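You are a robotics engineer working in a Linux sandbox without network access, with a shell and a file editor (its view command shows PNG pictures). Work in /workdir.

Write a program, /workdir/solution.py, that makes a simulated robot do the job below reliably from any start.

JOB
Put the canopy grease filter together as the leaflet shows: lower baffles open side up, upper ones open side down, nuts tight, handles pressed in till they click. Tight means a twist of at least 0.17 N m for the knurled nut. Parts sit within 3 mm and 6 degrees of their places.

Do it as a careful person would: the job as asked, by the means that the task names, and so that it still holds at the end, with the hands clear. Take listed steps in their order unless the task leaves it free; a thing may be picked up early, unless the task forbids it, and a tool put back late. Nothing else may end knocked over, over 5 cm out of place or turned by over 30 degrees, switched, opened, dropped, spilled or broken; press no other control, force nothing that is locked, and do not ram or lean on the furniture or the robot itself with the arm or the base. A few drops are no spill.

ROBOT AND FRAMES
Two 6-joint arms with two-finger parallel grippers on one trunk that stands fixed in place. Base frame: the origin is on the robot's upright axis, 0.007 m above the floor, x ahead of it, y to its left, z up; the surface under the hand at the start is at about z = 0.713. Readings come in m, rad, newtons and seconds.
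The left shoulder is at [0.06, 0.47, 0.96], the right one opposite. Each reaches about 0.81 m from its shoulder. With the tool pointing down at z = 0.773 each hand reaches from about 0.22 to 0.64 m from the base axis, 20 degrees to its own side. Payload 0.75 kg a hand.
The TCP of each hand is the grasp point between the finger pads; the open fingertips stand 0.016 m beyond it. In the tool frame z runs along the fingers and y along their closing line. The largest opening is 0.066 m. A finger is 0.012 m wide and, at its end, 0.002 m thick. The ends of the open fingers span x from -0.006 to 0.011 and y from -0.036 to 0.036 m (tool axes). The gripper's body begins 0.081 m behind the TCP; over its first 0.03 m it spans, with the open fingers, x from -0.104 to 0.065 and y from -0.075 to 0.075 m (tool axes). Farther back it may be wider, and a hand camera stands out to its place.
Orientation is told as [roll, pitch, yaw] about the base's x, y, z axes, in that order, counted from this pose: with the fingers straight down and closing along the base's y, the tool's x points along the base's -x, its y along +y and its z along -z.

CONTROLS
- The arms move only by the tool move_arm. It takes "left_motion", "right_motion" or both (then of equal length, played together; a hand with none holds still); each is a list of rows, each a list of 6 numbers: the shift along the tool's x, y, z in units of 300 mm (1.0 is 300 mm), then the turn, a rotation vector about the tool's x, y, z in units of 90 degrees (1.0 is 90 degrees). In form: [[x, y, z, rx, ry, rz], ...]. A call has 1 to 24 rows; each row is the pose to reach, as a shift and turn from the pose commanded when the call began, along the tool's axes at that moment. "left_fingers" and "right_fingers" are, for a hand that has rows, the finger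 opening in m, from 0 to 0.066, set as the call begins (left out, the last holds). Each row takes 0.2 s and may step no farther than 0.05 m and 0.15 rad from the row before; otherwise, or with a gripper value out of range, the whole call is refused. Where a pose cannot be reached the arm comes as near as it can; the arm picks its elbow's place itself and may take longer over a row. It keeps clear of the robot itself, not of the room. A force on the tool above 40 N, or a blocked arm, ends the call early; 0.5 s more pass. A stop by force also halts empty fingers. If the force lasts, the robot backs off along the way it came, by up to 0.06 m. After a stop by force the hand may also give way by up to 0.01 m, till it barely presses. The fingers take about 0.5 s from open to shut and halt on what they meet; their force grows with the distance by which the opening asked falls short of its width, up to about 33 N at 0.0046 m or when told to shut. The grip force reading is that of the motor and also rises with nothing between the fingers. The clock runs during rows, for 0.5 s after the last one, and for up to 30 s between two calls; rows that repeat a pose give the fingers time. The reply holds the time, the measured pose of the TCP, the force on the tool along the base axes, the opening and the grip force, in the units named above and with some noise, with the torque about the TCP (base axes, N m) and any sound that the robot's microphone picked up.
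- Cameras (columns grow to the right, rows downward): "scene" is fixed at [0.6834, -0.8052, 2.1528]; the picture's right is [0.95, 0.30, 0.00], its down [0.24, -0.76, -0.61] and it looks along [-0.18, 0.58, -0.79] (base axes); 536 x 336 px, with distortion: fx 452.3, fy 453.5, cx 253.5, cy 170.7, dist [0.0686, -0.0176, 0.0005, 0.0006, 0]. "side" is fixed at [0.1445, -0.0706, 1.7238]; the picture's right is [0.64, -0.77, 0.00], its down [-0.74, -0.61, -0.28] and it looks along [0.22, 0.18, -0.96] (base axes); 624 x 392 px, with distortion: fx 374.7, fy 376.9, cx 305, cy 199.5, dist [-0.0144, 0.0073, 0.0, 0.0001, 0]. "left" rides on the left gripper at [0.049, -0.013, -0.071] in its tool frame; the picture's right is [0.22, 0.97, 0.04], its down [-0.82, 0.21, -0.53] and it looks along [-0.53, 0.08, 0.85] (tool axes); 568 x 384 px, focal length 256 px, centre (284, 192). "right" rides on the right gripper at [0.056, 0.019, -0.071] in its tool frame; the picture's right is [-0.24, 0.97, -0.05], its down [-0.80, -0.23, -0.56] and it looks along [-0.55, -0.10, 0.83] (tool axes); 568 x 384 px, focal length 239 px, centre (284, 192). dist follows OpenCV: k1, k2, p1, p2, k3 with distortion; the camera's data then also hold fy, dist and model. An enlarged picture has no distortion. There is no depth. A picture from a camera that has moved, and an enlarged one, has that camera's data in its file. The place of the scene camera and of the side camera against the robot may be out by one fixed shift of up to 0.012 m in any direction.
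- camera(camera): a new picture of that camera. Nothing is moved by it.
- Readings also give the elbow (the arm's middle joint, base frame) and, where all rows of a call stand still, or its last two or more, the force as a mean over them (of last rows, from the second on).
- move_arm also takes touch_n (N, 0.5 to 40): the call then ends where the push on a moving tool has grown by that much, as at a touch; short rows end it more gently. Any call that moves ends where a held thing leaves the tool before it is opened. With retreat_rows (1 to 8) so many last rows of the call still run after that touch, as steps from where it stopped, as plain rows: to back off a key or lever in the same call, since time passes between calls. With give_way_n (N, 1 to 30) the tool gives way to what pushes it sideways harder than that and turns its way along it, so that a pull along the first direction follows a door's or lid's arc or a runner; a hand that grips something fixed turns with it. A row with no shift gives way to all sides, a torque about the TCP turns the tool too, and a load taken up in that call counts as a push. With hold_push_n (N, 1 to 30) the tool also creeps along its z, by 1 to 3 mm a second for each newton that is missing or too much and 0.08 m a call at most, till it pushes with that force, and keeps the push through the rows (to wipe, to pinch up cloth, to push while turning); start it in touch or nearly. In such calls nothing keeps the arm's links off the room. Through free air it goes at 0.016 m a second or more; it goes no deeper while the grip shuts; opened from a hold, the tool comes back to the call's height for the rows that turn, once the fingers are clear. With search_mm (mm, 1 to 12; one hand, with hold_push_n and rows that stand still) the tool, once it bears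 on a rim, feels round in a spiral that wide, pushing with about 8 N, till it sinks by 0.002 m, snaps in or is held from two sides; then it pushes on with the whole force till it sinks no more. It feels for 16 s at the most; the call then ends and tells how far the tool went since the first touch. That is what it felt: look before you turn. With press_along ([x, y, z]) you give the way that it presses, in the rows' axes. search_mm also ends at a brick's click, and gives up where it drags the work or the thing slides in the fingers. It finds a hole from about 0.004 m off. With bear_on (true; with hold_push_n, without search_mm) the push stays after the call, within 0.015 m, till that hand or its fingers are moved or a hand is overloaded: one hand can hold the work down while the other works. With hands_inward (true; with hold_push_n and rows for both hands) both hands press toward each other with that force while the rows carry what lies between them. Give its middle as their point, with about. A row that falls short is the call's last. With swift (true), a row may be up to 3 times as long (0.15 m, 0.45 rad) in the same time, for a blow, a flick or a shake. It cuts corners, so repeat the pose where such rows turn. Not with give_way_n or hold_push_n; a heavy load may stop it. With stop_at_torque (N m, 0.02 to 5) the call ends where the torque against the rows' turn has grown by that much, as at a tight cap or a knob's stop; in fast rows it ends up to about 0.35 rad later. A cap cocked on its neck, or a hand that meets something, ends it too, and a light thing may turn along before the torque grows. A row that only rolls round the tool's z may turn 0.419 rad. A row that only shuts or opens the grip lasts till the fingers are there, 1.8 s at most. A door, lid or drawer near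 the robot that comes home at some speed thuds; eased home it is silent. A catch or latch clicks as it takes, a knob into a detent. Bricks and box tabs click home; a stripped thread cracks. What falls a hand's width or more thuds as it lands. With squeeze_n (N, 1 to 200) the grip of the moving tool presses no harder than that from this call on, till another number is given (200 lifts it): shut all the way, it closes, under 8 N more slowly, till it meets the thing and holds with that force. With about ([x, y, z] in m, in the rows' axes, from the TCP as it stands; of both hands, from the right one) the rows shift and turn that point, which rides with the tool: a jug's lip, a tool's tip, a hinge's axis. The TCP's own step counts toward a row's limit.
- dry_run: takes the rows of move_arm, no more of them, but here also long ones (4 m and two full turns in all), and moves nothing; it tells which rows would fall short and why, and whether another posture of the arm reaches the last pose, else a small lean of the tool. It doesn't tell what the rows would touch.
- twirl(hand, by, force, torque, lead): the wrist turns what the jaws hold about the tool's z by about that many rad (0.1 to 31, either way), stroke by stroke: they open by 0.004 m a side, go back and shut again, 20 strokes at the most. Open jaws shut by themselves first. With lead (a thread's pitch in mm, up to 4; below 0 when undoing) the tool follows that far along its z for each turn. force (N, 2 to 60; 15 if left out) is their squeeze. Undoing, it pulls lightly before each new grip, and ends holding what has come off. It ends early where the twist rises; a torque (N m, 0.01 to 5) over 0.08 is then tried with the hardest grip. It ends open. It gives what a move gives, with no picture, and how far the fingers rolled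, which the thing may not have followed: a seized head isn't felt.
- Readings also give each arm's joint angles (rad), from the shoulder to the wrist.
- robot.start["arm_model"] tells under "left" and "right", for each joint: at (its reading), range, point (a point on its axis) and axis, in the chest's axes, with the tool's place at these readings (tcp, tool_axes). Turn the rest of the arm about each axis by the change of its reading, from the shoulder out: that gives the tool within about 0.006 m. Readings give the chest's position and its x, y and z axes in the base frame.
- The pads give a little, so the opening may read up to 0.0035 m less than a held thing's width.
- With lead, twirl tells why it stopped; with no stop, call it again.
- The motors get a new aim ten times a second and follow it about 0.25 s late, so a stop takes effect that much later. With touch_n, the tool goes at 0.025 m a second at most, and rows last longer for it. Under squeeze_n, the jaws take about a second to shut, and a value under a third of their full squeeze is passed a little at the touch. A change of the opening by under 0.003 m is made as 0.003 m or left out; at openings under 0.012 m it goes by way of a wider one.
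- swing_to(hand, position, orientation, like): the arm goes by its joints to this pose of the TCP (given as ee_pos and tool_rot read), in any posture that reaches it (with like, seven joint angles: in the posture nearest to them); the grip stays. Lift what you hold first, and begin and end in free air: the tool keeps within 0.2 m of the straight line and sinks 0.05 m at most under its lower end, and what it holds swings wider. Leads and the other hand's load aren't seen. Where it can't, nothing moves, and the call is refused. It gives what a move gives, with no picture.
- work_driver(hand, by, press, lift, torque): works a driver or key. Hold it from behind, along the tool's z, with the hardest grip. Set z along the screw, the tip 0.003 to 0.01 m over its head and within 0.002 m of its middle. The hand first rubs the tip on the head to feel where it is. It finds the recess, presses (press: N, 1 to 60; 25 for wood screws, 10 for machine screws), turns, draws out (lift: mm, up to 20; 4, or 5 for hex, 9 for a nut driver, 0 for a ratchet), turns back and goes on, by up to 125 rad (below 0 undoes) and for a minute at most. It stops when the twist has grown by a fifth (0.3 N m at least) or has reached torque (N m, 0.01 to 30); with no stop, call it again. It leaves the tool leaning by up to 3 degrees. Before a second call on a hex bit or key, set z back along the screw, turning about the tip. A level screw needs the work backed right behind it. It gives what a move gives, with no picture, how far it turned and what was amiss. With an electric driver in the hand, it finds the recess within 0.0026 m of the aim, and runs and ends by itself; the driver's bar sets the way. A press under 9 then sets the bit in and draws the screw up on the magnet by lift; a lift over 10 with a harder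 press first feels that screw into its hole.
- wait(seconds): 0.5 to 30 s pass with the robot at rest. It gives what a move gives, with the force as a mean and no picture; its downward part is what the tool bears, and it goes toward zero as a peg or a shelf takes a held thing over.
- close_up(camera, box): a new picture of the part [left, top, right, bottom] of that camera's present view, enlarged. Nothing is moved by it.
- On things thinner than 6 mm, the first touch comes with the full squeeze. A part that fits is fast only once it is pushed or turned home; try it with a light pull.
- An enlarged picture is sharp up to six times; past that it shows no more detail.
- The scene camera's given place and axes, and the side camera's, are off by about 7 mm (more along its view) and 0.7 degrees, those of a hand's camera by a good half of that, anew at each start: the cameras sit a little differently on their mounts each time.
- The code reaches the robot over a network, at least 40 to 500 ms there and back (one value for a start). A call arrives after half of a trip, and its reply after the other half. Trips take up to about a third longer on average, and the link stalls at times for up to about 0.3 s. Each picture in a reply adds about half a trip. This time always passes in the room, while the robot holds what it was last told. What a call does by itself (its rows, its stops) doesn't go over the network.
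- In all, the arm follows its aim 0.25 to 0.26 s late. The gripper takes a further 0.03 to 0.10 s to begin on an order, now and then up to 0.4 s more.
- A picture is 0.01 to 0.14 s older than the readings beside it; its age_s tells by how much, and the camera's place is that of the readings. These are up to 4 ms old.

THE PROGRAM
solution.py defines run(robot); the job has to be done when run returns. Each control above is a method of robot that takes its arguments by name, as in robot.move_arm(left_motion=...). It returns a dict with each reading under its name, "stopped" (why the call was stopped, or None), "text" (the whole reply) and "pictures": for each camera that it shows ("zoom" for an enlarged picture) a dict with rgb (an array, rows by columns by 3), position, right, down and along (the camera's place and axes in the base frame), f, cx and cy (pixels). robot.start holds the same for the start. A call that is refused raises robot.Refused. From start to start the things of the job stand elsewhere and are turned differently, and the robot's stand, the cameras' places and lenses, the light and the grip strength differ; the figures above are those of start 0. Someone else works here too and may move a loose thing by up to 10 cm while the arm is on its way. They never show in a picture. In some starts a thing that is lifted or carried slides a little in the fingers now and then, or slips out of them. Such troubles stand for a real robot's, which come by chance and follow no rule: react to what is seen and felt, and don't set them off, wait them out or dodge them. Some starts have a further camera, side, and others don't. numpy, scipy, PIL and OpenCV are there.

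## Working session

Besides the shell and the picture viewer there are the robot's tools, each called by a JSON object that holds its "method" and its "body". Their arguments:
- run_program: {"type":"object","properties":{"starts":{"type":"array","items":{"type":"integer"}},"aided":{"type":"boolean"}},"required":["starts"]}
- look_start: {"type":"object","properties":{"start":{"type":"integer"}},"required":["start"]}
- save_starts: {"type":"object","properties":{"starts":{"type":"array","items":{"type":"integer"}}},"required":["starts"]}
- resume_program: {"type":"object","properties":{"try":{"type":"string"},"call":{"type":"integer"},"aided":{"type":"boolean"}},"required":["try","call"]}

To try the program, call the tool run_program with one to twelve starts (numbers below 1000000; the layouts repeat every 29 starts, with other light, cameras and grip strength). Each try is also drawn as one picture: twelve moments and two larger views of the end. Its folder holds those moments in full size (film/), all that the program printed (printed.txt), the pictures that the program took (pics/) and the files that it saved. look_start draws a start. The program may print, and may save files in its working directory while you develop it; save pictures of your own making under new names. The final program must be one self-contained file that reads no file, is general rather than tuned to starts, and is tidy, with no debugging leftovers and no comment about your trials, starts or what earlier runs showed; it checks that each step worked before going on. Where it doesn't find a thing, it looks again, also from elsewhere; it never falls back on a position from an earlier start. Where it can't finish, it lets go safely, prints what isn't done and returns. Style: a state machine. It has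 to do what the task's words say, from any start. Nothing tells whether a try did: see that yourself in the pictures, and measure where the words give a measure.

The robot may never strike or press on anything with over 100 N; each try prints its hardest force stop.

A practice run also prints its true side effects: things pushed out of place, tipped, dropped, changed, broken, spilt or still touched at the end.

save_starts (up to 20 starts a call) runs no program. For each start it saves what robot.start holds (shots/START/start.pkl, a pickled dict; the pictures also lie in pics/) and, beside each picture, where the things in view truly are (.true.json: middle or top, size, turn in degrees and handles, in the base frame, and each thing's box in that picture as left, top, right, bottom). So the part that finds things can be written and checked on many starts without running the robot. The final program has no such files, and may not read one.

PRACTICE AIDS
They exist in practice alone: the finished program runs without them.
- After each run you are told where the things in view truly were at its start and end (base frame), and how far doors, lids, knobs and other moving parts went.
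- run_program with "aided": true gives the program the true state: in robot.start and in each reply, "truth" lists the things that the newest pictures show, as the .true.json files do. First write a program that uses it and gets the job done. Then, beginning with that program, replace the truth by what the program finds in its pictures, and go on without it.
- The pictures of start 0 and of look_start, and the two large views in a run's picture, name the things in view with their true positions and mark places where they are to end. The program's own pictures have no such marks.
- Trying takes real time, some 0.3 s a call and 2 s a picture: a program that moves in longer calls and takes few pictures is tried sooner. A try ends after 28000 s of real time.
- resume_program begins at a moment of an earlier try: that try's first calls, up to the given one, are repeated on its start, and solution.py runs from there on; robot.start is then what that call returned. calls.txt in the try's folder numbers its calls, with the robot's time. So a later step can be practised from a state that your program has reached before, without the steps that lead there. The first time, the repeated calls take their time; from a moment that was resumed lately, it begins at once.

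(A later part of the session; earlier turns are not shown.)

```bash
cd /workdir && ls && wc -l src/*.py && cat mk.sh dev_head.py dev_tail.py e5.py ed.py
```

```text
dev_head.py
dev_tail.py
dims.pkl
e3.py
e4.py
e5.py
ed.py
fitdims.py
lg.sh
lib0.py
mk.sh
mkx.sh
mont.py
old
pics
runs
shots
show.py
showlog.py
solution.py
src
start0
sv.py
t13.py
t14.py
t15.py
t16.py
t17.py
t18.py
t19.py
t20.py
t21.py
t22.py
tmp
xarm.py
xbase.py
xdims.py
xkin.py
xplot.py
xv.py
  120 src/10_geom.py
  139 src/20_shape.py
   76 src/30_parts.py
  294 src/40_vision.py
  151 src/50_find.py
  145 src/55_table.py
  245 src/60_arm.py
  160 src/70_survey.py
   97 src/75_plan.py
  123 src/80_handle.py
   96 src/90_job.py
 1646 total
cat dev_head.py src/*.py dev_tail.py "$@" > solution.py
import os
os.environ['OPENBLAS_NUM_THREADS'] = '1'
import builtins, pickle, time, traceback
import numpy as np
np.set_printoptions(precision=2, suppress=True, linewidth=200)
SC = np.array([.001] * 3 + [np.pi / 180] * 3)
DEV = dict(n=0, log=None, view=None, bodies=lambda: [], snaps=[], calls=[])
def print(*a):
    if DEV['log'] is None: return builtins.print(*a)
    builtins.print(DEV['n'], *a, file=DEV['log'], flush=True)


class Proxy:
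    def __init__(s, robot):
        DEV['robot'] = robot
    def __getattr__(s, name):
        if name.startswith('__'): raise AttributeError(name)
        f = getattr(DEV['robot'], name)
        if name in ('start', 'Refused'): return f
        def call(**kw):
            snap()
            r = f(**kw); DEV['n'] += 1
            DEV['calls'].append((DEV['n'], name, kw, {k: v for k, v in r.items() if k != 'pictures'}))
            extra = [l for l in r['text'].split('\n')[1:] if not l.startswith(('left_', 'right_', 'chest', 't:', 'left joint', 'right joint'))]
            if name != 'close_up' and (r['stopped'] or 'ound' in r['text']): print('  <', name, r['stopped'], [l for l in extra if 'ound' in l])
            return r
        return call
_close_up = close_up
def close_up(*a):
    DEV['view'] = v = _close_up(*a); v.n = DEV['n']; return v
def snap():
    v = DEV['view']
    if v is not None:
        DEV['snaps'].append(dict(n=v.n, pose=v.pose, free=np.packbits(v.free[::4, ::4], 1), cam=v.arm.name if hasattr(v, 'arm') else 'fixed', bodies=[(b.kind, b.pose) for b in DEV['bodies']()], tag=DEV.get('tag')))
    DEV['view'] = None
def dump():
    pickle.dump(dict(snaps=DEV['snaps'], calls=DEV['calls'], data=DEV.get('data')), open('rec.pkl', 'wb'))
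def run(robot):
    DEV['log'] = open('log.txt', 'w'); t = time.time()
    try: main(Proxy(robot))
    except Exception:
        print(traceback.format_exc()); builtins.print(traceback.format_exc()[-350:])
    snap(); dump(); builtins.print('calls', DEV['n'], 'real', int(time.time() - t), 'cpu', int(time.process_time()))
RESUME = None
def checkpoint(J, state):
    J.views = []
    for a in J.arms: a.masks = {}; a.lens.rgb = a.lens.tone = None
    keep = [(b, b.shape) for b in J.table.bodies]
    for b, _ in keep: b.shape = None
    os.makedirs('ck', exist_ok=True)
    class P(pickle.Pickler):
        def persistent_id(s, o):
            if isinstance(o, type) and o.__name__ in globals() and globals()[o.__name__] is o and o.__module__ == Job.__module__: return o.__name__
    import gzip
    P(gzip.open('ck/%d.pkl' % (DEV['n'] + DEV.get('n0', 0)), 'wb', 1)).dump((J, state.__name__))
    for b, s in keep: b.shape = s
def restore(f):
    import gzip
    class U(pickle.Unpickler):
        def persistent_load(s, n): return globals()[n]
    J, name = U(gzip.open(f)).load()
    for b in J.table.bodies: b.shape = SHAPES[b.kind]
    DEV['bodies'] = lambda: J.table.bodies; DEV['n0'] = int(f.split('/')[-1][:-4])
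    return J, getattr(J, name)
def begin(robot):
    if robot.start['t'] > 1: return restore(open('/workdir/resume.txt').read().strip())
    J = Job(robot); return J, J.prepare
def main(robot):
    J, state = begin(robot)
    while state:
        try: state = state()
        except Trouble as t:
            print('!! TROUBLE', t); builtins.print(DEV['n'], t); state = J.recover; DEV['troubles'] = DEV.get('troubles', 0) + 1
            if DEV['troubles'] > 4: break
        if state and state.__name__ == 'choose': snap(); checkpoint(J, state)
import glob
def F(n): return glob.glob(f'src/{n}_*.py')[0] if isinstance(n,int) else n
def sub(f,a,b):
    f=F(f);s=open(f).read(); assert s.count(a)==1,(f,s.count(a),a); open(f,'w').write(s.replace(a,b))
def redef(f,name,new):
    """replace a def (by its first line's start) with new text"""
    f=F(f);L=open(f).read().split('\n');i=[k for k,l in enumerate(L) if l.lstrip().startswith('def %s('%name)];assert len(i)==1,(name,i);i=i[0]
    ind=len(L[i])-len(L[i].lstrip());j=i+1
    while j<len(L) and (not L[j].strip() or len(L[j])-len(L[j].lstrip())>ind): j+=1
    k=j
    while not L[j-1].strip(): j-=1
    L[i:(j if new else k)]=new.strip('\n').split('\n') if new else [];open(f,'w').write('\n'.join(L))
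```

```bash
cd /workdir && cat src/10_geom.py src/20_shape.py src/30_parts.py
```

```text
import collections
import copy
import itertools

import cv2
import numpy as np
from scipy.linalg import block_diag
from scipy.spatial.transform import Rotation

cv2.setNumThreads(1)

MM = 0.001
DEG = np.pi / 180
UP = np.array([0.0, 0.0, 1.0])
RANDOM = np.random.default_rng(0)


# ---------------------------------------------------------------------------
# Rigid motions. A pose is a 4 x 4 matrix; a step is a shift and a rotation
# vector, both along the base axes, about the pose's own origin.
# ---------------------------------------------------------------------------

def turn(vector):
    vector = np.asarray(vector, float)
    return cv2.Rodrigues(vector)[0] if vector.ndim == 1 else Rotation.from_rotvec(vector).as_matrix()


def turn_vector(matrix):
    return Rotation.from_matrix(matrix).as_rotvec()


def rot_x(angle):
    return turn(np.multiply.outer(angle, [1, 0, 0]))


def rot_y(angle):
    return turn(np.multiply.outer(angle, [0, 1, 0]))


def rot_z(angle):
    return turn(np.multiply.outer(angle, [0, 0, 1]))


def pose(position=(0, 0, 0), rotation=np.eye(3)):
    result = np.zeros((*max(np.shape(position)[:-1], np.shape(rotation)[:-2]), 4, 4))
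    result[..., :3, :3], result[..., :3, 3], result[..., 3, 3] = rotation, position, 1
    return result


def inv(place):
    return pose(-place[:3, :3].T @ place[:3, 3], place[:3, :3].T)


def apply(place, points):
    return np.asarray(points, float) @ place[:3, :3].T + place[:3, 3]


def carried(places, points):
    """The points as each of many poses would carry them."""
    return np.asarray(points) @ places[..., :3, :3].swapaxes(-1, -2) + places[..., None, :3, 3]


def stepped(place, step):
    return pose(place[:3, 3] + step[:3], turn(step[3:]) @ place[:3, :3])


def step_between(start, end):
    return np.r_[end[:3, 3] - start[:3, 3], turn_vector(end[:3, :3] @ start[:3, :3].T)]


def shifted(place, shift):
    return pose(place[:3, 3] + shift, place[:3, :3])


def raised(place, height):
    return shifted(place, height * UP)


def heading(place):
    return np.arctan2(place[1, 0], place[0, 0])


def levelled(rotation):
    """The nearest rotation that has one of its axes upright."""
    axis = np.abs(rotation[2]).argmax()
    lean = cross(rotation[:, axis] * np.sign(rotation[2, axis]), UP)
    return turn(unit(lean) * np.arcsin(norm(lean))) @ rotation


def wrap(angle, period=2 * np.pi):
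    return (angle + period / 2) % period - period / 2


def norm(vectors):
    return np.sqrt((np.asarray(vectors) ** 2).sum(-1))


def unit(vectors):
    return vectors / np.maximum(norm(vectors), 1e-12)[..., None]


def cross(a, b):
    return np.stack([a[..., 1] * b[..., 2] - a[..., 2] * b[..., 1],
                     a[..., 2] * b[..., 0] - a[..., 0] * b[..., 2],
                     a[..., 0] * b[..., 1] - a[..., 1] * b[..., 0]], -1)


def lever(offset):
    """Maps a step about one point to the same motion told about point + offset."""
    x, y, z = offset
    result = np.eye(6)
    result[:3, 3:] = [[0, z, -y], [-z, 0, x], [y, -x, 0]]
    return result


def spread(shift_mm, turn_deg, axes=None):
    """Covariance of a step, from its standard deviations along the given axes."""
    sigma = np.r_[np.ones(3) * shift_mm * MM, np.ones(3) * turn_deg * DEG]
    root = np.kron(np.eye(2), np.eye(3) if axes is None else axes) * sigma
    return root @ root.T


# ---------------------------------------------------------------------------
# Shapes: unions of convex prisms, with sample points along their real edges.
# ---------------------------------------------------------------------------

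class Prism:
    """A convex outline (mm, counter-clockwise) drawn out along one axis; it may taper to another."""

    def __init__(self, outline, low, high, axis=2, smooth=False, taper=None):
        order = [(axis + 1) % 3, (axis + 2) % 3, axis]
        bottom, top = np.zeros((2, len(outline), 3))
        bottom[:, order] = np.c_[np.array(outline), np.full(len(outline), low)] * MM
        top[:, order] = np.c_[np.array(outline if taper is None else taper), np.full(len(outline), high)] * MM
        cap = np.eye(3)[axis]
        sides = unit(cross(np.roll(bottom, -1, 0) - bottom, top - bottom))
        self.corners = np.r_[bottom, top]
        self.bounds = self.corners.min(0), self.corners.max(0)
        self.normals = np.r_[sides, [cap, -cap]]
        self.offsets = np.r_[(sides * bottom).sum(1), high * MM, -low * MM]
        self.square = np.abs(self.normals).max(1).min() > 0.9999
        self.edges = []
        for i, side in enumerate(sides):
            j = (i + 1) % len(sides)
            self.edges += [(bottom[i], bottom[j], side, -cap, False),
                           (top[i], top[j], side, cap, False),
                           (bottom[i], top[i], side, sides[i - 1], smooth)]

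    def contains(self, points):
        return (points @ self.normals.T < self.offsets).all(-1)


def box(x, y, z):
    (x0, x1), (y0, y1) = sorted(x), sorted(y)
    return Prism([(x0, y0), (x1, y0), (x1, y1), (x0, y1)], *sorted(z))


def circle(x, y, radius, count):
    angles = (np.arange(count) + 0.5) * 2 * np.pi / count
    radius = radius * 1.5 / (0.5 + np.cos(np.pi / count))
    return np.c_[x + radius * np.cos(angles), y + radius * np.sin(angles)]


def cylinder(x, y, radius, z, count=12):
    return Prism(circle(x, y, radius, count), *z, smooth=True)


def hole(x, y, radius, z, facing=1):
    rim = np.c_[circle(x, y, radius, 12), np.full(12, z)] * MM
    inward = unit(np.array([x, y, z]) * MM - (rim + np.roll(rim, -1, 0)) / 2)
    return [(a, b, facing * UP, unit(facing * UP + 0.01 * side), False)
            for a, b, side in zip(rim, np.roll(rim, -1, 0), inward)]


def tooth(middle, width, low, high, bevel):
    left, right = middle - width / 2, middle + width / 2
    return np.array([(left, low), (right, low), (right, high - bevel), (right - bevel, high),
                     (left + bevel, high), (left, high - bevel)])


def chamfered(x, y, cut):
    (x0, x1), (y0, y1) = x, y
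    return [(x0 + cut, y0), (x1 - cut, y0), (x1, y0 + cut), (x1, y1 - cut),
            (x1 - cut, y1), (x0 + cut, y1), (x0, y1 - cut), (x0, y0 + cut)]


class Shape:
    """A rounded shape shows no edges but its silhouette; the bulk is what a hand has to keep clear of."""

    def __init__(self, solids, holes=(), spacing=1.5 * MM, rounded=False, bulk=None):
        self.solids = solids
        corners = np.concatenate([s.corners for s in solids])
        self.low, self.high = corners.min(0), corners.max(0)
        self.corners = np.array(list(itertools.product(*zip(self.low, self.high))))
        self.boxes = np.float32([s.bounds for s in solids])
        self.bulk = np.float32([s.bounds for s in bulk] if bulk else [(self.low, self.high)])
        edges = [e for s in solids for e in s.edges]
        solid_edges = len(edges)
        edges += [e for rim in holes for e in rim]
        start, end, first, second, smooth = map(np.array, zip(*edges))
        counts = np.maximum(1, np.round(norm(end - start) / spacing)).astype(int)
        edge = np.repeat(np.arange(len(edges)), counts)
        share = np.concatenate([(np.arange(n) + 0.5) / n for n in counts])
        points = start[edge] + share[:, None] * (end - start)[edge]
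        along = unit(end - start)[edge]
        real = (edge >= solid_edges) | self.creased(points, first[edge], cross(along, first[edge]))
        self.edge, self.share = edge[real], share[real]
        self.start, self.end = start, end
        self.points, self.along = points[real], along[real]
        self.first, self.second, self.smooth = first[self.edge], second[self.edge], smooth[self.edge] | rounded

    def creased(self, points, u, v):
        """False where the union of the solids is flat or closed round an edge."""
        angles = (np.arange(16) + 0.5) * np.pi / 8
        ring = points[:, None] + 0.1 * MM * (np.cos(angles)[:, None] * u[:, None]
                                             + np.sin(angles)[:, None] * v[:, None])
        inside = np.zeros(ring.shape[:2], bool)
        for solid, (low, high) in zip(self.solids, self.boxes):
            near = ((points > low - MM) & (points < high + MM)).all(1)
            inside[near] |= solid.contains(ring[near])
        return inside.sum(1) % 8 != 0

    def hides(self, points, eye):
        """Which points are hidden from the eye; all in the shape's own axes."""
        hidden = np.zeros(len(points), bool)
        rays = unit(eye - points) + 1e-9
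        points = points + 0.4 * MM * rays
        a, b = (self.low - points) / rays, (self.high - points) / rays
        near = np.flatnonzero(np.maximum(np.minimum(a, b).max(1), 0) < np.maximum(a, b).min(1))
        if not len(near):
            return hidden
        points, rays = points[near], rays[near]
        enter, leave = np.float32(0), np.float32(9)
        for k, (start, ray) in enumerate(zip(points.T.astype(np.float32), rays.T.astype(np.float32))):
            a, b = (self.boxes[:, :, k].T[:, :, None] - start) / ray
            enter, leave = np.maximum(enter, np.minimum(a, b)), np.minimum(leave, np.maximum(a, b))
        for solid, struck in zip(self.solids, leave - enter > 0.1 * MM):
            index = np.flatnonzero(struck)
            if len(index) and not solid.square:
                rate = rays[index] @ solid.normals.T
                reach = (solid.offsets - points[index] @ solid.normals.T) / rate
                depth = np.where(rate > 0, reach, 9).min(1) - np.where(rate < 0, reach, 0).max(1)
                index = index[depth > 0.1 * MM]
            hidden[near[index]] = True
        return hidden

    def distance(self, points):
        """How far points lie from the bulk; below zero inside."""
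        def from_box(points, low, high):
            x, y, z = (np.maximum(low[k] - points[..., k], points[..., k] - high[k]) for k in range(3))
            outside = np.sqrt(np.maximum(x, 0) ** 2 + np.maximum(y, 0) ** 2 + np.maximum(z, 0) ** 2)
            return outside + np.minimum(np.maximum(np.maximum(x, y), z), 0)

        result = from_box(points, self.low, self.high)
        near = result < 25 * MM
        if len(self.bulk) > 1 and near.any():
            points = points[near]
            result[near] = np.min([from_box(points, *bounds) for bounds in self.bulk], 0)
        return result


# ---------------------------------------------------------------------------
# The kit, in mm. Each part has its origin under its middle and its length
# along x; the frame has its baffles along x.
# ---------------------------------------------------------------------------

SIDES = (-1, 1)
PITCH = 48
STUD_X, STUD_Y, STUD_TOP = 85, 125, 49
PIN_X = 35


def frame_shape():
    main, details, rows = [], [], []
    for a in SIDES:
        main += [box((a * 100, a * 97), (-142, 142), (0, 27.7)), box((-100, 100), (a * 142, a * 139), (0, 27.7)),
                 box((a * 73, a * 100), (-142, 142), (0, 2)), box((-100, 100), (a * 118, a * 142), (0, 2))]
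        main += [cylinder(a * STUD_X, b * STUD_Y, 2.9, (16, STUD_TOP)) for b in SIDES]
        details += [cylinder(a * STUD_X, b * STUD_Y, 6.1, (2, 16)) for b in SIDES]
        details += [Prism(tooth((k - 2.5) * PITCH, 16.4, 2, 15.2, 2), *sorted((a * 76, a * 94)), axis=0)
                    for k in range(6)]
        rows.append(box((a * 76, a * 94), (-130, 130), (0, 15.2)))
    return Shape(main + details, bulk=main + rows)


def baffle_shape():
    bend = np.array([(12.8, 0), (13.9, 0.3), (14.7, 1.1), (15, 2.2), (13.9, 2.2), (12.8, 1.1)])
    return Shape([box((-96.2, 96.2), (-12.8, 12.8), (0, 1.1))]
                 + [Prism(bend[::a] * [a, 1], -96.2, 96.2, axis=0, smooth=True) for a in SIDES]
                 + [box((-96.2, 96.2), (a * 15, a * 13.9), (2.2, 13.8)) for a in SIDES])


def comb_shape():
    teeth = [Prism(tooth((k - 2) * PITCH, 16.4, 4, 17.6, 2)[::-1, ::-1], -9, 9, axis=1) for k in range(5)]
    sleeves = [cylinder(a * STUD_Y, 0, 7.8, (4, 18), 16) for a in SIDES]
    return Shape([box((-137, 137), (-9, 9), (0, 4)), *teeth, *sleeves],
                 [hole(a * STUD_Y, 0, 4.1, 18) for a in SIDES])


def strip_shape():
    return Shape([box((-137, 137), (-9, 9), (0, 6))],
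                 [hole(a * x, 0, radius, 6) for a in SIDES for x, radius in ((STUD_Y, 3.65), (PIN_X, 3.5))])


def nut_shape():
    return Shape([cylinder(0, 0, 11, (0, 11.8), 24)], [hole(0, 0, 3.2, 11.8)], 0.8 * MM)


def handle_shape():
    bar = Prism(chamfered((-5, 5), (17.5, 27.5), 1.2), -40.2, 40.2, axis=0)
    posts = [Prism(chamfered((a * PIN_X - 5, a * PIN_X + 5), (-5, 5), 0.4), 0, 19) for a in SIDES]
    pins = [cylinder(a * PIN_X, 0, 2.9, (-6, 0)) for a in SIDES]
    return Shape([bar, *posts, *pins], spacing=MM, rounded=True, bulk=[bar, *posts, *pins])


def block_shape():
    return Shape([box((-50, 50), (-30, 30), (0, 10))], [hole(a * PIN_X, b * 18, 4, 10) for a in SIDES for b in SIDES])


def finger_shape(opening, sections):
    """Both fingers in the tool's axes; a section gives z, the ends in x, and the faces in y."""
    def outline(section, side):
        _, x0, x1, *faces = section
        y0, y1 = sorted(side * (y + opening / 2 / MM) for y in faces)
        return [(x0, y0), (x1, y0), (x1, y1), (x0, y1)]

    return Shape([Prism(outline(back, side), back[0], front[0], taper=outline(front, side))
                  for side in SIDES for front, back in zip(sections, sections[1:])], spacing=0.7 * MM, rounded=True)


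FINGER = [(16, -1.5, 8.45, -0.08, 1.6), (-30, -17.75, 17.3, 4.4, 22.4), (-43, -22.5, 22, 5.5, 28),
          (-52, -26, 29, 6, 30), (-81, -36, 29, 7, 36)]

SHAPES = {"frame": frame_shape(), "baffle": baffle_shape(), "comb": comb_shape(), "strip": strip_shape(),
          "nut": nut_shape(), "handle": handle_shape(), "block": block_shape()}
```

```bash
cd /workdir && cat src/40_vision.py src/50_find.py
```

```text
# ---------------------------------------------------------------------------
# Vision: the edges of the shapes are fitted to the edges in the pictures.
# ---------------------------------------------------------------------------

class Body:
    def __init__(self, kind, place, shape=None):
        self.kind, self.shape, self.pose = kind, shape or SHAPES[kind], place
        self.riders = {}

    def move_to(self, place):
        self.pose = place
        for rider, seat in self.riders.items():
            rider.pose = place @ seat

    @property
    def middle(self):
        return apply(self.pose, (self.shape.low + self.shape.high) / 2)

    @property
    def core(self):
        """Points along the body's middle line."""
        half = (self.shape.high[0] - self.shape.low[0]) / 2 - 6 * MM
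        return self.middle + np.outer(np.linspace(-half, half, int(half / (4 * MM)) + 1), self.pose[:3, 0])

    @property
    def corners(self):
        return apply(self.pose, self.shape.corners)

    @property
    def skin(self):
        """Points along the long edges of the box round the body."""
        return np.concatenate(np.linspace(self.corners[:4], self.corners[4:], len(self.core) + 1))

    @property
    def upright(self):
        return self.pose[2, 2] > 0.7

    def distance(self, points):
        return self.shape.distance(apply(inv(self.pose), points))


class View:
    """A picture without distortion and the pose of the camera that took it."""

    def __init__(self, picture, place=None):
        self.rgb = np.ascontiguousarray(picture["rgb"])
        self.focal = picture["f"]
        self.centre = np.array([picture["cx"], picture["cy"]]) - 0.5
        self.size = np.array(self.rgb.shape[1::-1])
        self.pose = camera_pose(picture) if place is None else place
        self.free = np.ones(self.rgb.shape[:2], np.uint8)
        self.tone = np.log(cv2.GaussianBlur(self.rgb.astype(np.float32), (0, 0), 0.6) + 25)
        self.edges = self.distances = None

    def project(self, points):
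        local = (points - self.pose[:3, 3]) @ self.pose[:3, :3]
        return self.centre + self.focal * local[..., :2] / np.maximum(local[..., 2:], 0.005)

    def rays(self, pixels):
        local = (np.asarray(pixels) - self.centre) / self.focal
        return local @ self.pose[:3, :2].T + self.pose[:3, 2]

    def on_level(self, pixels, height):
        rays = self.rays(pixels)
        return self.pose[:3, 3] + rays * (height - self.pose[2, 3]) / np.minimum(rays[..., 2:], -1e-3)

    def shows(self, pixels, margin=3):
        inside = ((pixels >= margin) & (pixels <= self.size - 1 - margin)).all(-1)
        column, row = np.clip(pixels[inside], 0, self.size - 1).astype(int).T
        inside[inside] = self.free[row, column] > 0
        return inside

    def sample(self, pixels, image=None):
        pixels = pixels.astype(np.float32)
        return cv2.remap(self.tone if image is None else image, pixels[..., 0], pixels[..., 1],
                         cv2.INTER_LINEAR, borderMode=cv2.BORDER_REPLICATE)

    def gradient(self, points, directions):
        """How far each point's picture moves along a direction, per metre that it is shifted."""
        local = (points - self.pose[:3, 3]) @ self.pose[:3, :3]
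        slope = np.c_[directions, -(directions * local[:, :2]).sum(1) / local[:, 2]]
        return (slope * self.focal / local[:, 2:]) @ self.pose[:3, :3].T


def camera_pose(picture):
    u, _, v = np.linalg.svd(np.c_[picture["right"], picture["down"], picture["along"]])
    return pose(picture["position"], u @ v)


class Outline:
    """Points on the edges of a body that a view should show, and what it shows near them."""

    def __init__(self, view, body, others=(), gap=4.0, margin=3):
        self.view, self.body = view, body
        shape = body.shape
        eye = apply(inv(body.pose), view.pose[:3, 3])
        sight = eye - shape.points
        first = np.einsum("ij,ij->i", sight, shape.first) > 0
        second = np.einsum("ij,ij->i", sight, shape.second) > 0
        index = np.flatnonzero(np.where(shape.smooth, first ^ second, first | second))
        pixels = view.project(apply(body.pose, shape.points[index]))
        shown = view.shows(pixels, margin)
        index, pixels = index[shown], pixels[shown]
        run = view.project(apply(body.pose, shape.points[index] + 1.5 * MM * shape.along[index])) - pixels
        kept = np.flatnonzero(np.diff(np.cumsum(np.minimum(norm(run), gap)) // gap, prepend=0) > 0)
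        kept = kept[~shape.hides(shape.points[index[kept]], eye)]
        for other in others:
            if other is not body and len(kept):
                back = inv(other.pose)
                points = apply(back @ body.pose, shape.points[index[kept]])
                kept = kept[~other.shape.hides(points, apply(back, view.pose[:3, 3]))]
        self.index, self.pixels = index[kept], pixels[kept]
        self.local = shape.points[self.index]
        self.run = unit(run[kept])
        self.across = self.run[:, ::-1] * [1, -1]
        self.rim = (first ^ second)[self.index]

    def __len__(self):
        return len(self.index)

    def search(self, reach):
        """Finds the contrast steps within so many pixels across each point."""
        steps = np.arange(-reach - 2, reach + 3.0)
        line = self.pixels[:, None] + steps[:, None] * self.across[:, None]
        profile = sum(self.view.sample(line + k * self.run[:, None]) for k in (-1.5, 0, 1.5)) / 3
        change = profile[:, 2:] - profile[:, :-2]
        grey = change.mean(2, keepdims=True)
        contrast = np.sqrt(grey[..., 0] ** 2 + 2 * ((change - grey) ** 2).sum(2))
        before, here, after = contrast[:, :-2], contrast[:, 1:-1], contrast[:, 2:]
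        peak = (here > before) & (here >= after)
        self.found = steps[2:-2] + np.where(peak, 0.5 * (after - before) / (2 * here - before - after + 1e-9), 0)
        self.strength = peak * np.clip((here - 0.02) / (here + 0.06), 0, 1)
        return self

    def residuals(self, sigma):
        """Weights, distances to the edges found, and their slopes for a step about the base's origin."""
        points = apply(self.body.pose, self.local)
        moved = ((self.view.project(points) - self.pixels) * self.across).sum(1)
        distance = self.found - moved[:, None]
        vote = self.strength * np.exp(-0.5 * (distance / sigma) ** 2)
        total = vote.sum(1)
        slope = self.view.gradient(points, self.across)
        return total / (total + 0.25), (vote * distance).sum(1) / (total + 1e-9), np.c_[slope, cross(points, slope)]

    def support(self, sigma=1.0):
        """For each point, how well the picture bears it out (0 to 1)."""
        if not len(self):
            return np.zeros(0)
        self.search(int(2 * sigma) + 1)
        return (np.minimum(2 * self.strength, 1) * np.exp(-0.5 * (self.found / sigma) ** 2)).max(1)


class Unknown:
    """Views or bodies that may be off by one common step about a pivot."""

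    def __init__(self, members, covariance, pivot=None):
        self.members = members if isinstance(members, list) else [members]
        self.pivot = np.array(self.members[0].pose[:3, 3] if pivot is None else pivot)
        self.prior = self.covariance = covariance
        self.total = np.zeros(6)

    def move(self, step):
        motion = stepped(pose(self.pivot), step) @ pose(-self.pivot)
        for member in self.members:
            member.pose = motion @ member.pose
        self.pivot = self.pivot + step[:3]
        self.total = self.total + step

    def slopes(self, outline, slopes):
        sign = (outline.body in self.members) - (outline.view in self.members)
        return sign * slopes @ lever(-self.pivot)


def fit(views, bodies, unknowns, others=(), sigmas=(4, 2, 1, 0.7), gap=4.0):
    """Moves the unknowns till the bodies' edges lie on those in the views."""
    others = list(dict.fromkeys([*bodies, *others]))
    size = 6 * len(unknowns)
    prior = np.zeros((size, size))
    for k, unknown in enumerate(unknowns):
        prior[6 * k:6 * k + 6, 6 * k:6 * k + 6] = np.linalg.inv(unknown.prior)
    for sigma in sigmas:
        outlines = [Outline(v, b, others, max(gap, 1.5 * sigma)) for v in views for b in bodies]
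        outlines = [o.search(int(2.5 * sigma) + 1) for o in outlines if len(o)]
        for _ in range(5):
            matrix, pull = prior.copy(), -prior @ np.concatenate([u.total for u in unknowns])
            for outline in outlines:
                weight, distance, slopes = outline.residuals(sigma)
                slopes = np.concatenate([u.slopes(outline, slopes) for u in unknowns], 1)
                weighted = slopes.T * weight / (2 * sigma) ** 2
                matrix += weighted @ slopes
                pull += weighted @ distance
            for unknown, step in zip(unknowns, np.linalg.solve(matrix, pull).reshape(-1, 6)):
                unknown.move(1.3 * step)
    covariance = np.linalg.inv(matrix)
    for k, unknown in enumerate(unknowns):
        unknown.covariance = covariance[6 * k:6 * k + 6, 6 * k:6 * k + 6]


def agreement(views, bodies, others=(), sigma=1.0):
    """Share of the bodies' edges that the views bear out, and the number of points tried."""
    others = list(dict.fromkeys([*bodies, *others]))
    support = np.concatenate([Outline(v, b, others).support(sigma) for v in views for b in bodies])
    return support.sum() / (len(support) + 3), len(support)


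def edge_distances(view):
    """At half size and for eight directions: how many pixels away the nearest such edge is."""
    if view.distances is None:
        tone = cv2.resize(view.tone, None, fx=0.5, fy=0.5, interpolation=cv2.INTER_AREA)
        grey = tone.mean(2, keepdims=True)
        tone = 1000 * (grey + 2 * (tone - grey))
        dx, dy = cv2.Sobel(tone, -1, 1, 0), cv2.Sobel(tone, -1, 0, 1)
        edges = cv2.Canny(dx.astype(np.int16), dy.astype(np.int16), 250, 500, L2gradient=True) > 0
        edges &= view.free[::2, ::2][:edges.shape[0], :edges.shape[1]] > 0
        sector = np.arctan2(2 * (dx * dy).sum(2), (dx * dx - dy * dy).sum(2)) * 4 / np.pi
        view.distances = np.array([
            cv2.distanceTransform(np.uint8(~(edges & (np.abs(wrap(sector - k, 8)) < 1))), cv2.DIST_L2, 3)
            for k in range(8)]) * 2
    return view.distances


def hunt(views, bodies, unknown, others=(), tries=1500):
    """Coarse search over all that the unknown may be off by; returns the best few steps."""
    others = list(dict.fromkeys([*bodies, *others]))
    random = np.random.default_rng(0)
    outlines = [o for o in (Outline(v, b, others, 6.0) for v in views for b in bodies) if len(o)]
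    if not outlines:
        return [np.zeros(6)]
    stride = sum(map(len, outlines)) // 160 + 1
    terms = []
    for outline in outlines:
        view, points = outline.view, apply(outline.body.pose, outline.local[::stride])
        sector = np.round(np.arctan2(*outline.across[::stride].T[::-1]) * 8 / np.pi).astype(int) % 8
        slopes = [unknown.slopes(outline, np.c_[np.tile(axis, (len(points), 1)), cross(points, axis)])
                  for axis in view.pose[:3, :3].T]
        terms.append((view, sector, apply(inv(view.pose), points).T.astype(np.float32), np.float32(slopes)))

    def score(steps, blur):
        total = 0
        for view, sector, local, slopes in terms:
            x, y, z = local[:, :, None] + slopes @ steps.T.astype(np.float32)
            scale = np.float32(view.focal / 2) / np.maximum(z, np.float32(0.005))
            distances = edge_distances(view)
            column = (x * scale + np.float32(view.centre[0] / 2 + 0.25)).astype(np.int32)
            row = (y * scale + np.float32(view.centre[1] / 2 + 0.25)).astype(np.int32)
            inside = (column >= 0) & (column < distances.shape[2] - 1) & (row >= 0) & (row < distances.shape[1] - 1)
            column, row = column * inside, row * inside
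            inside &= view.free[2 * row, 2 * column] > 0
            near = 1 / (1 + (distances[sector[:, None], row, column] / np.float32(blur)) ** 2)
            total = total + np.where(inside, near, np.float32(0.4)).sum(0)
        return total

    root = np.linalg.cholesky(unknown.prior)
    motion = np.concatenate([(v.focal * (s[:2] - s[2] * (p[:2] / p[2])[..., None]) / p[2][:, None]).reshape(-1, 6)
                             for v, _, p, s in terms]) @ root
    sway, axes = np.linalg.eigh(2 * motion.T @ motion / len(motion))
    sway = np.sqrt(np.maximum(sway, 1e-9))
    draws = random.normal(size=(tries, 6)) * 1.2
    draws[0] = 0
    blur = max(sway.max() / 4, 3.0)
    while True:
        merit = score(draws @ axes.T @ root.T, blur) - 0.5 * (draws ** 2).sum(1)
        best = []
        for _ in range(12):
            best.append(draws[merit.argmax()])
            merit[norm((draws - best[-1]) * sway) < max(blur, 4)] -= 1000
        if blur < 1.6:
            return [root @ axes @ draw for draw in best[:3]]
        draws = np.repeat(best, 40, 0) + random.normal(size=(480, 6)) * np.minimum(0.5, 0.6 * blur / sway)
        draws[::40] = best
        blur *= 0.75


def locate(views, bodies, unknown, others=(), tries=1500, keep=2):
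    """Coarse search and fit in one; returns the agreement and the number of points behind it."""
    poses, pivot = [m.pose for m in unknown.members], unknown.pivot
    results = []
    for step in hunt(views, bodies, unknown, others, tries)[:keep]:
        for member, place in zip(unknown.members, poses):
            member.pose = place
        unknown.pivot, unknown.total = pivot, np.zeros(6)
        unknown.move(step)
        fit(views, bodies, [unknown], others, (2.5, 1.2), 7.0)
        share = agreement(views, bodies, others)[0]
        results.append((share, [m.pose for m in unknown.members], unknown.pivot, unknown.total))
        if share > 0.7:
            break
    _, poses, unknown.pivot, unknown.total = max(results, key=lambda result: result[0])
    for member, place in zip(unknown.members, poses):
        member.pose = place
    fit(views, bodies, [unknown], others, (0.8,))
    return agreement(views, bodies, others)


# ---------------------------------------------------------------------------
# Finding parts. The edges of many views are laid onto level planes, where
# those of that height add up; matches in them are then tried on the views.
# ---------------------------------------------------------------------------

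CELL = 1.5 * MM


def edge_pixels(view):
    """The view's edge pixels, the direction in which each edge runs, and its strength."""
    if view.edges is None:
        grey = view.tone.mean(2, keepdims=True)
        tone = cv2.GaussianBlur(1000 * (grey + 2 * (view.tone - grey)), (0, 0), 0.7)
        dx, dy = cv2.Scharr(tone, -1, 1, 0, scale=0.25), cv2.Scharr(tone, -1, 0, 1, scale=0.25)
        edges = cv2.Canny(dx.astype(np.int16), dy.astype(np.int16), 150, 300, L2gradient=True)
        found = np.nonzero(edges * view.free)
        sine, cosine = (cv2.GaussianBlur(x.sum(2), (0, 0), 1.2)[found] for x in (2 * dx * dy, dx * dx - dy * dy))
        angle, size = np.arctan2(sine, cosine) / 2, np.hypot(sine, cosine) ** 0.5
        view.edges = np.c_[found[::-1]], np.c_[-np.sin(angle), np.cos(angle)], size / (size + 200)
    return view.edges


class Evidence:
    def __init__(self, views, low, high, level):
        self.low, self.planes = np.asarray(low), {}
        self.size = ((np.asarray(high) - self.low) / CELL / 4).astype(int) * 4
        grid = np.stack(np.meshgrid(*[np.arange(1.5, n, 4) for n in self.size]), -1) * CELL + self.low
        grid = np.dstack([grid, np.full(grid.shape[:2], level + 10 * MM)])
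        cover, records = 0, []
        for view in views:
            cover = cover + sharpness(view.pose, view.focal, grid) * view.shows(view.project(grid), 0)
            pixels, run, strength = edge_pixels(view)
            points = view.on_level(pixels, level)
            run = (view.on_level(pixels + run / np.abs(run).max(1, keepdims=True), level) - points) @ [1, 1j, 0]
            vote = strength * sharpness(view.pose, view.focal, points) * np.minimum(np.abs(run) / CELL, 3) * np.exp(2j * np.angle(run))
            records.append((points, (view.pose[:3, 3] - points) / (view.pose[2, 3] - level), vote))
        self.points, self.rise, self.votes = map(np.concatenate, zip(*records))
        self.cover = cv2.resize(np.float32(cover), tuple(self.size))

    def cells(self, points):
        column, row = np.moveaxis(np.clip((points[..., :2] - self.low) / CELL + 0.5, 0, self.size - 1).astype(int), -1, 0)
        return row * self.size[0] + column

    def plane(self, height):
        """Per cell, the mean edge at this height, as a complex number at twice the edge's angle."""
        key = round((height - self.points[0, 2]) / (2 * MM))
        if key not in self.planes:
            cells = self.cells(self.points + key * 2 * MM * self.rise)
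            total = np.dstack([np.bincount(cells, part, self.size.prod()).reshape(self.size[::-1])
                               for part in (self.votes.real, self.votes.imag)]).astype(np.float32)
            total[[0, -1]] = total[:, [0, -1]] = 0
            self.planes[key] = cv2.GaussianBlur(total, (0, 0), 1.0) * 2.5 / (self.cover[..., None] + 0.1)
        return self.planes[key]

    def matches(self, body, count):
        """The best places for a body, which is given as it lies but at x = y = 0."""
        shape = body.shape
        points, along = apply(body.pose, shape.points), shape.along @ body.pose[:3, :3].T
        up = body.pose[2, :3]
        shown = (np.abs(along[:, 2]) < 0.5) & ((shape.first @ up > 0.1) != (shape.second @ up > 0.1))
        shown |= np.minimum(shape.first @ up, shape.second @ up) > 0.99
        shown &= ~shape.hides(shape.points, 9 * up)
        points, angles = points[shown], np.angle(along[shown] @ [1, 1j, 0])
        flat = points @ [1, 1j, 0]
        weights = np.where(np.abs(np.cos(angles)) < 0.7, 2.5 if np.ptp(points[:, 0]) > 0.15 else 1, 1)
        order = np.argsort(np.angle(flat - flat.mean()))
        chosen = order[np.searchsorted(np.cumsum(weights[order]), (np.arange(90) + 0.5) / 90 * weights.sum())]

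        def merit(origins, yaws, chosen):
            total = 0
            for k in chosen:
                spot = origins + flat[k] * yaws
                cells = self.cells(np.stack([spot.real, spot.imag], -1))
                edge = self.plane(points[k, 2]).view(np.complex64).ravel()[cells]
                total = total + np.clip((edge * (yaws * yaws * np.exp(2j * angles[k])).conj()).real, -0.1, 0.5)
            return total / len(chosen)

        origins, yaws = [], []
        for anchor in chosen[7::15]:
            plane = cv2.GaussianBlur(self.plane(points[anchor, 2]), (0, 0), 1.0).view(np.complex64)[..., 0]
            rows, columns = np.nonzero(np.abs(self.plane(points[anchor, 2]).view(np.complex64)[..., 0]) > 0.3)
            for side in SIDES:
                yaws.append(side * np.exp(1j * (np.angle(plane[rows, columns]) / 2 - angles[anchor])))
                origins.append(self.low @ [1, 1j] + (columns + 1j * rows) * CELL - flat[anchor] * yaws[-1])
        origins, yaws = np.concatenate(origins), np.concatenate(yaws)
        best = np.argsort(-merit(origins, yaws, chosen[::5]))[:3000]
        origins, yaws = origins[best], yaws[best]
        merits = merit(origins, yaws, chosen)
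        places = []
        while len(places) < count and len(merits) and merits.max() > 0.15:
            k = merits.argmax()
            places.append(pose((origins[k].real, origins[k].imag, 0), rot_z(np.angle(yaws[k]))) @ body.pose)
            DEV.setdefault('merit', {})[id(places[-1])] = merits[k]  #dev
            apart = (origins + flat.mean() * yaws - origins[k] - flat.mean() * yaws[k]) / yaws[k]
            merits[(np.abs(apart.real) < 0.4 * np.ptp(points[:, 0])) & (np.abs(apart.imag) < 6 * MM)] = 0
        return places


def sharpness(camera, focal, points):
    """From 0 to 1: how finely a camera shows a level surface at these points."""
    sight = camera[..., :3, 3] - points
    grain = norm(sight) ** 2 / np.maximum(sight[..., 2], MM) / focal
    return 1 / (1 + (grain / (1.5 * MM)) ** 3)


def best_views(views, body, count=5):
    points = apply(body.pose, body.shape.points[::len(body.shape.points) // 40])
    worth = np.array([(sharpness(view.pose, view.focal, points) * view.shows(view.project(points))).mean() for view in views])
    return [views[k] for k in np.argsort(-worth)[:count] if worth[k] > max(0.1, 0.3 * worth.max())]


def tinted(view, kind):
    """For handles, the view with all but blue left out."""
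    if kind != "handle":
        return view
    if not hasattr(view, "blue"):
        view.blue = copy.copy(view)
        view.blue.tone = np.dstack([np.clip(view.tone[..., 2] - view.tone[..., 0], 0.15, 0.6)] * 3)
        view.blue.edges = view.blue.distances = None
    view.blue.pose = view.pose
    return view.blue


def brightness(views, body):
    return np.median([np.median(view.sample(view.project(body.core)[None], view.rgb)) for view in views])


def likeness(views, body, others, sigma=1.3):
    """From 0 to 1: how well the views bear out both the long and the short edges of a body."""
    outlines = [Outline(tinted(view, body.kind), body, others) for view in views]
    support = np.concatenate([outline.support(sigma) for outline in outlines])
    along = np.abs(body.shape.along[np.concatenate([outline.index for outline in outlines])])
    return np.sqrt(np.prod([support[group].sum() / (group.sum() + 2) for group in (along[:, :2] > 0.7).T]))


def relief(view, baffle, others):
    """How unevenly a baffle's top is shaded when seen from the side; None if the view can't tell."""
    x, y = np.meshgrid(np.arange(-80, 81, 8) * MM, np.arange(-10, 11) * MM)
    top = apply(baffle.pose, np.dstack([x, y, np.full(x.shape, baffle.shape.high[2] * baffle.upright)]))
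    pixels, eye = view.project(top), view.pose[:3, 3]
    shown = view.shows(pixels)
    for other in others:
        back = inv(other.pose)
        shown &= ~other.shape.hides(apply(back, top.reshape(-1, 3) - 2 * MM * UP), apply(back, eye)).reshape(x.shape)
    _, aside, above = apply(inv(baffle.pose), eye)
    if shown.all(0).sum() < 5 or not 0.4 < abs(aside / above) < 1.7:
        return None
    profile = view.sample(pixels[:, shown.all(0)]).mean(2)
    return np.ptp(np.median(profile - profile.mean(0), 1))
```

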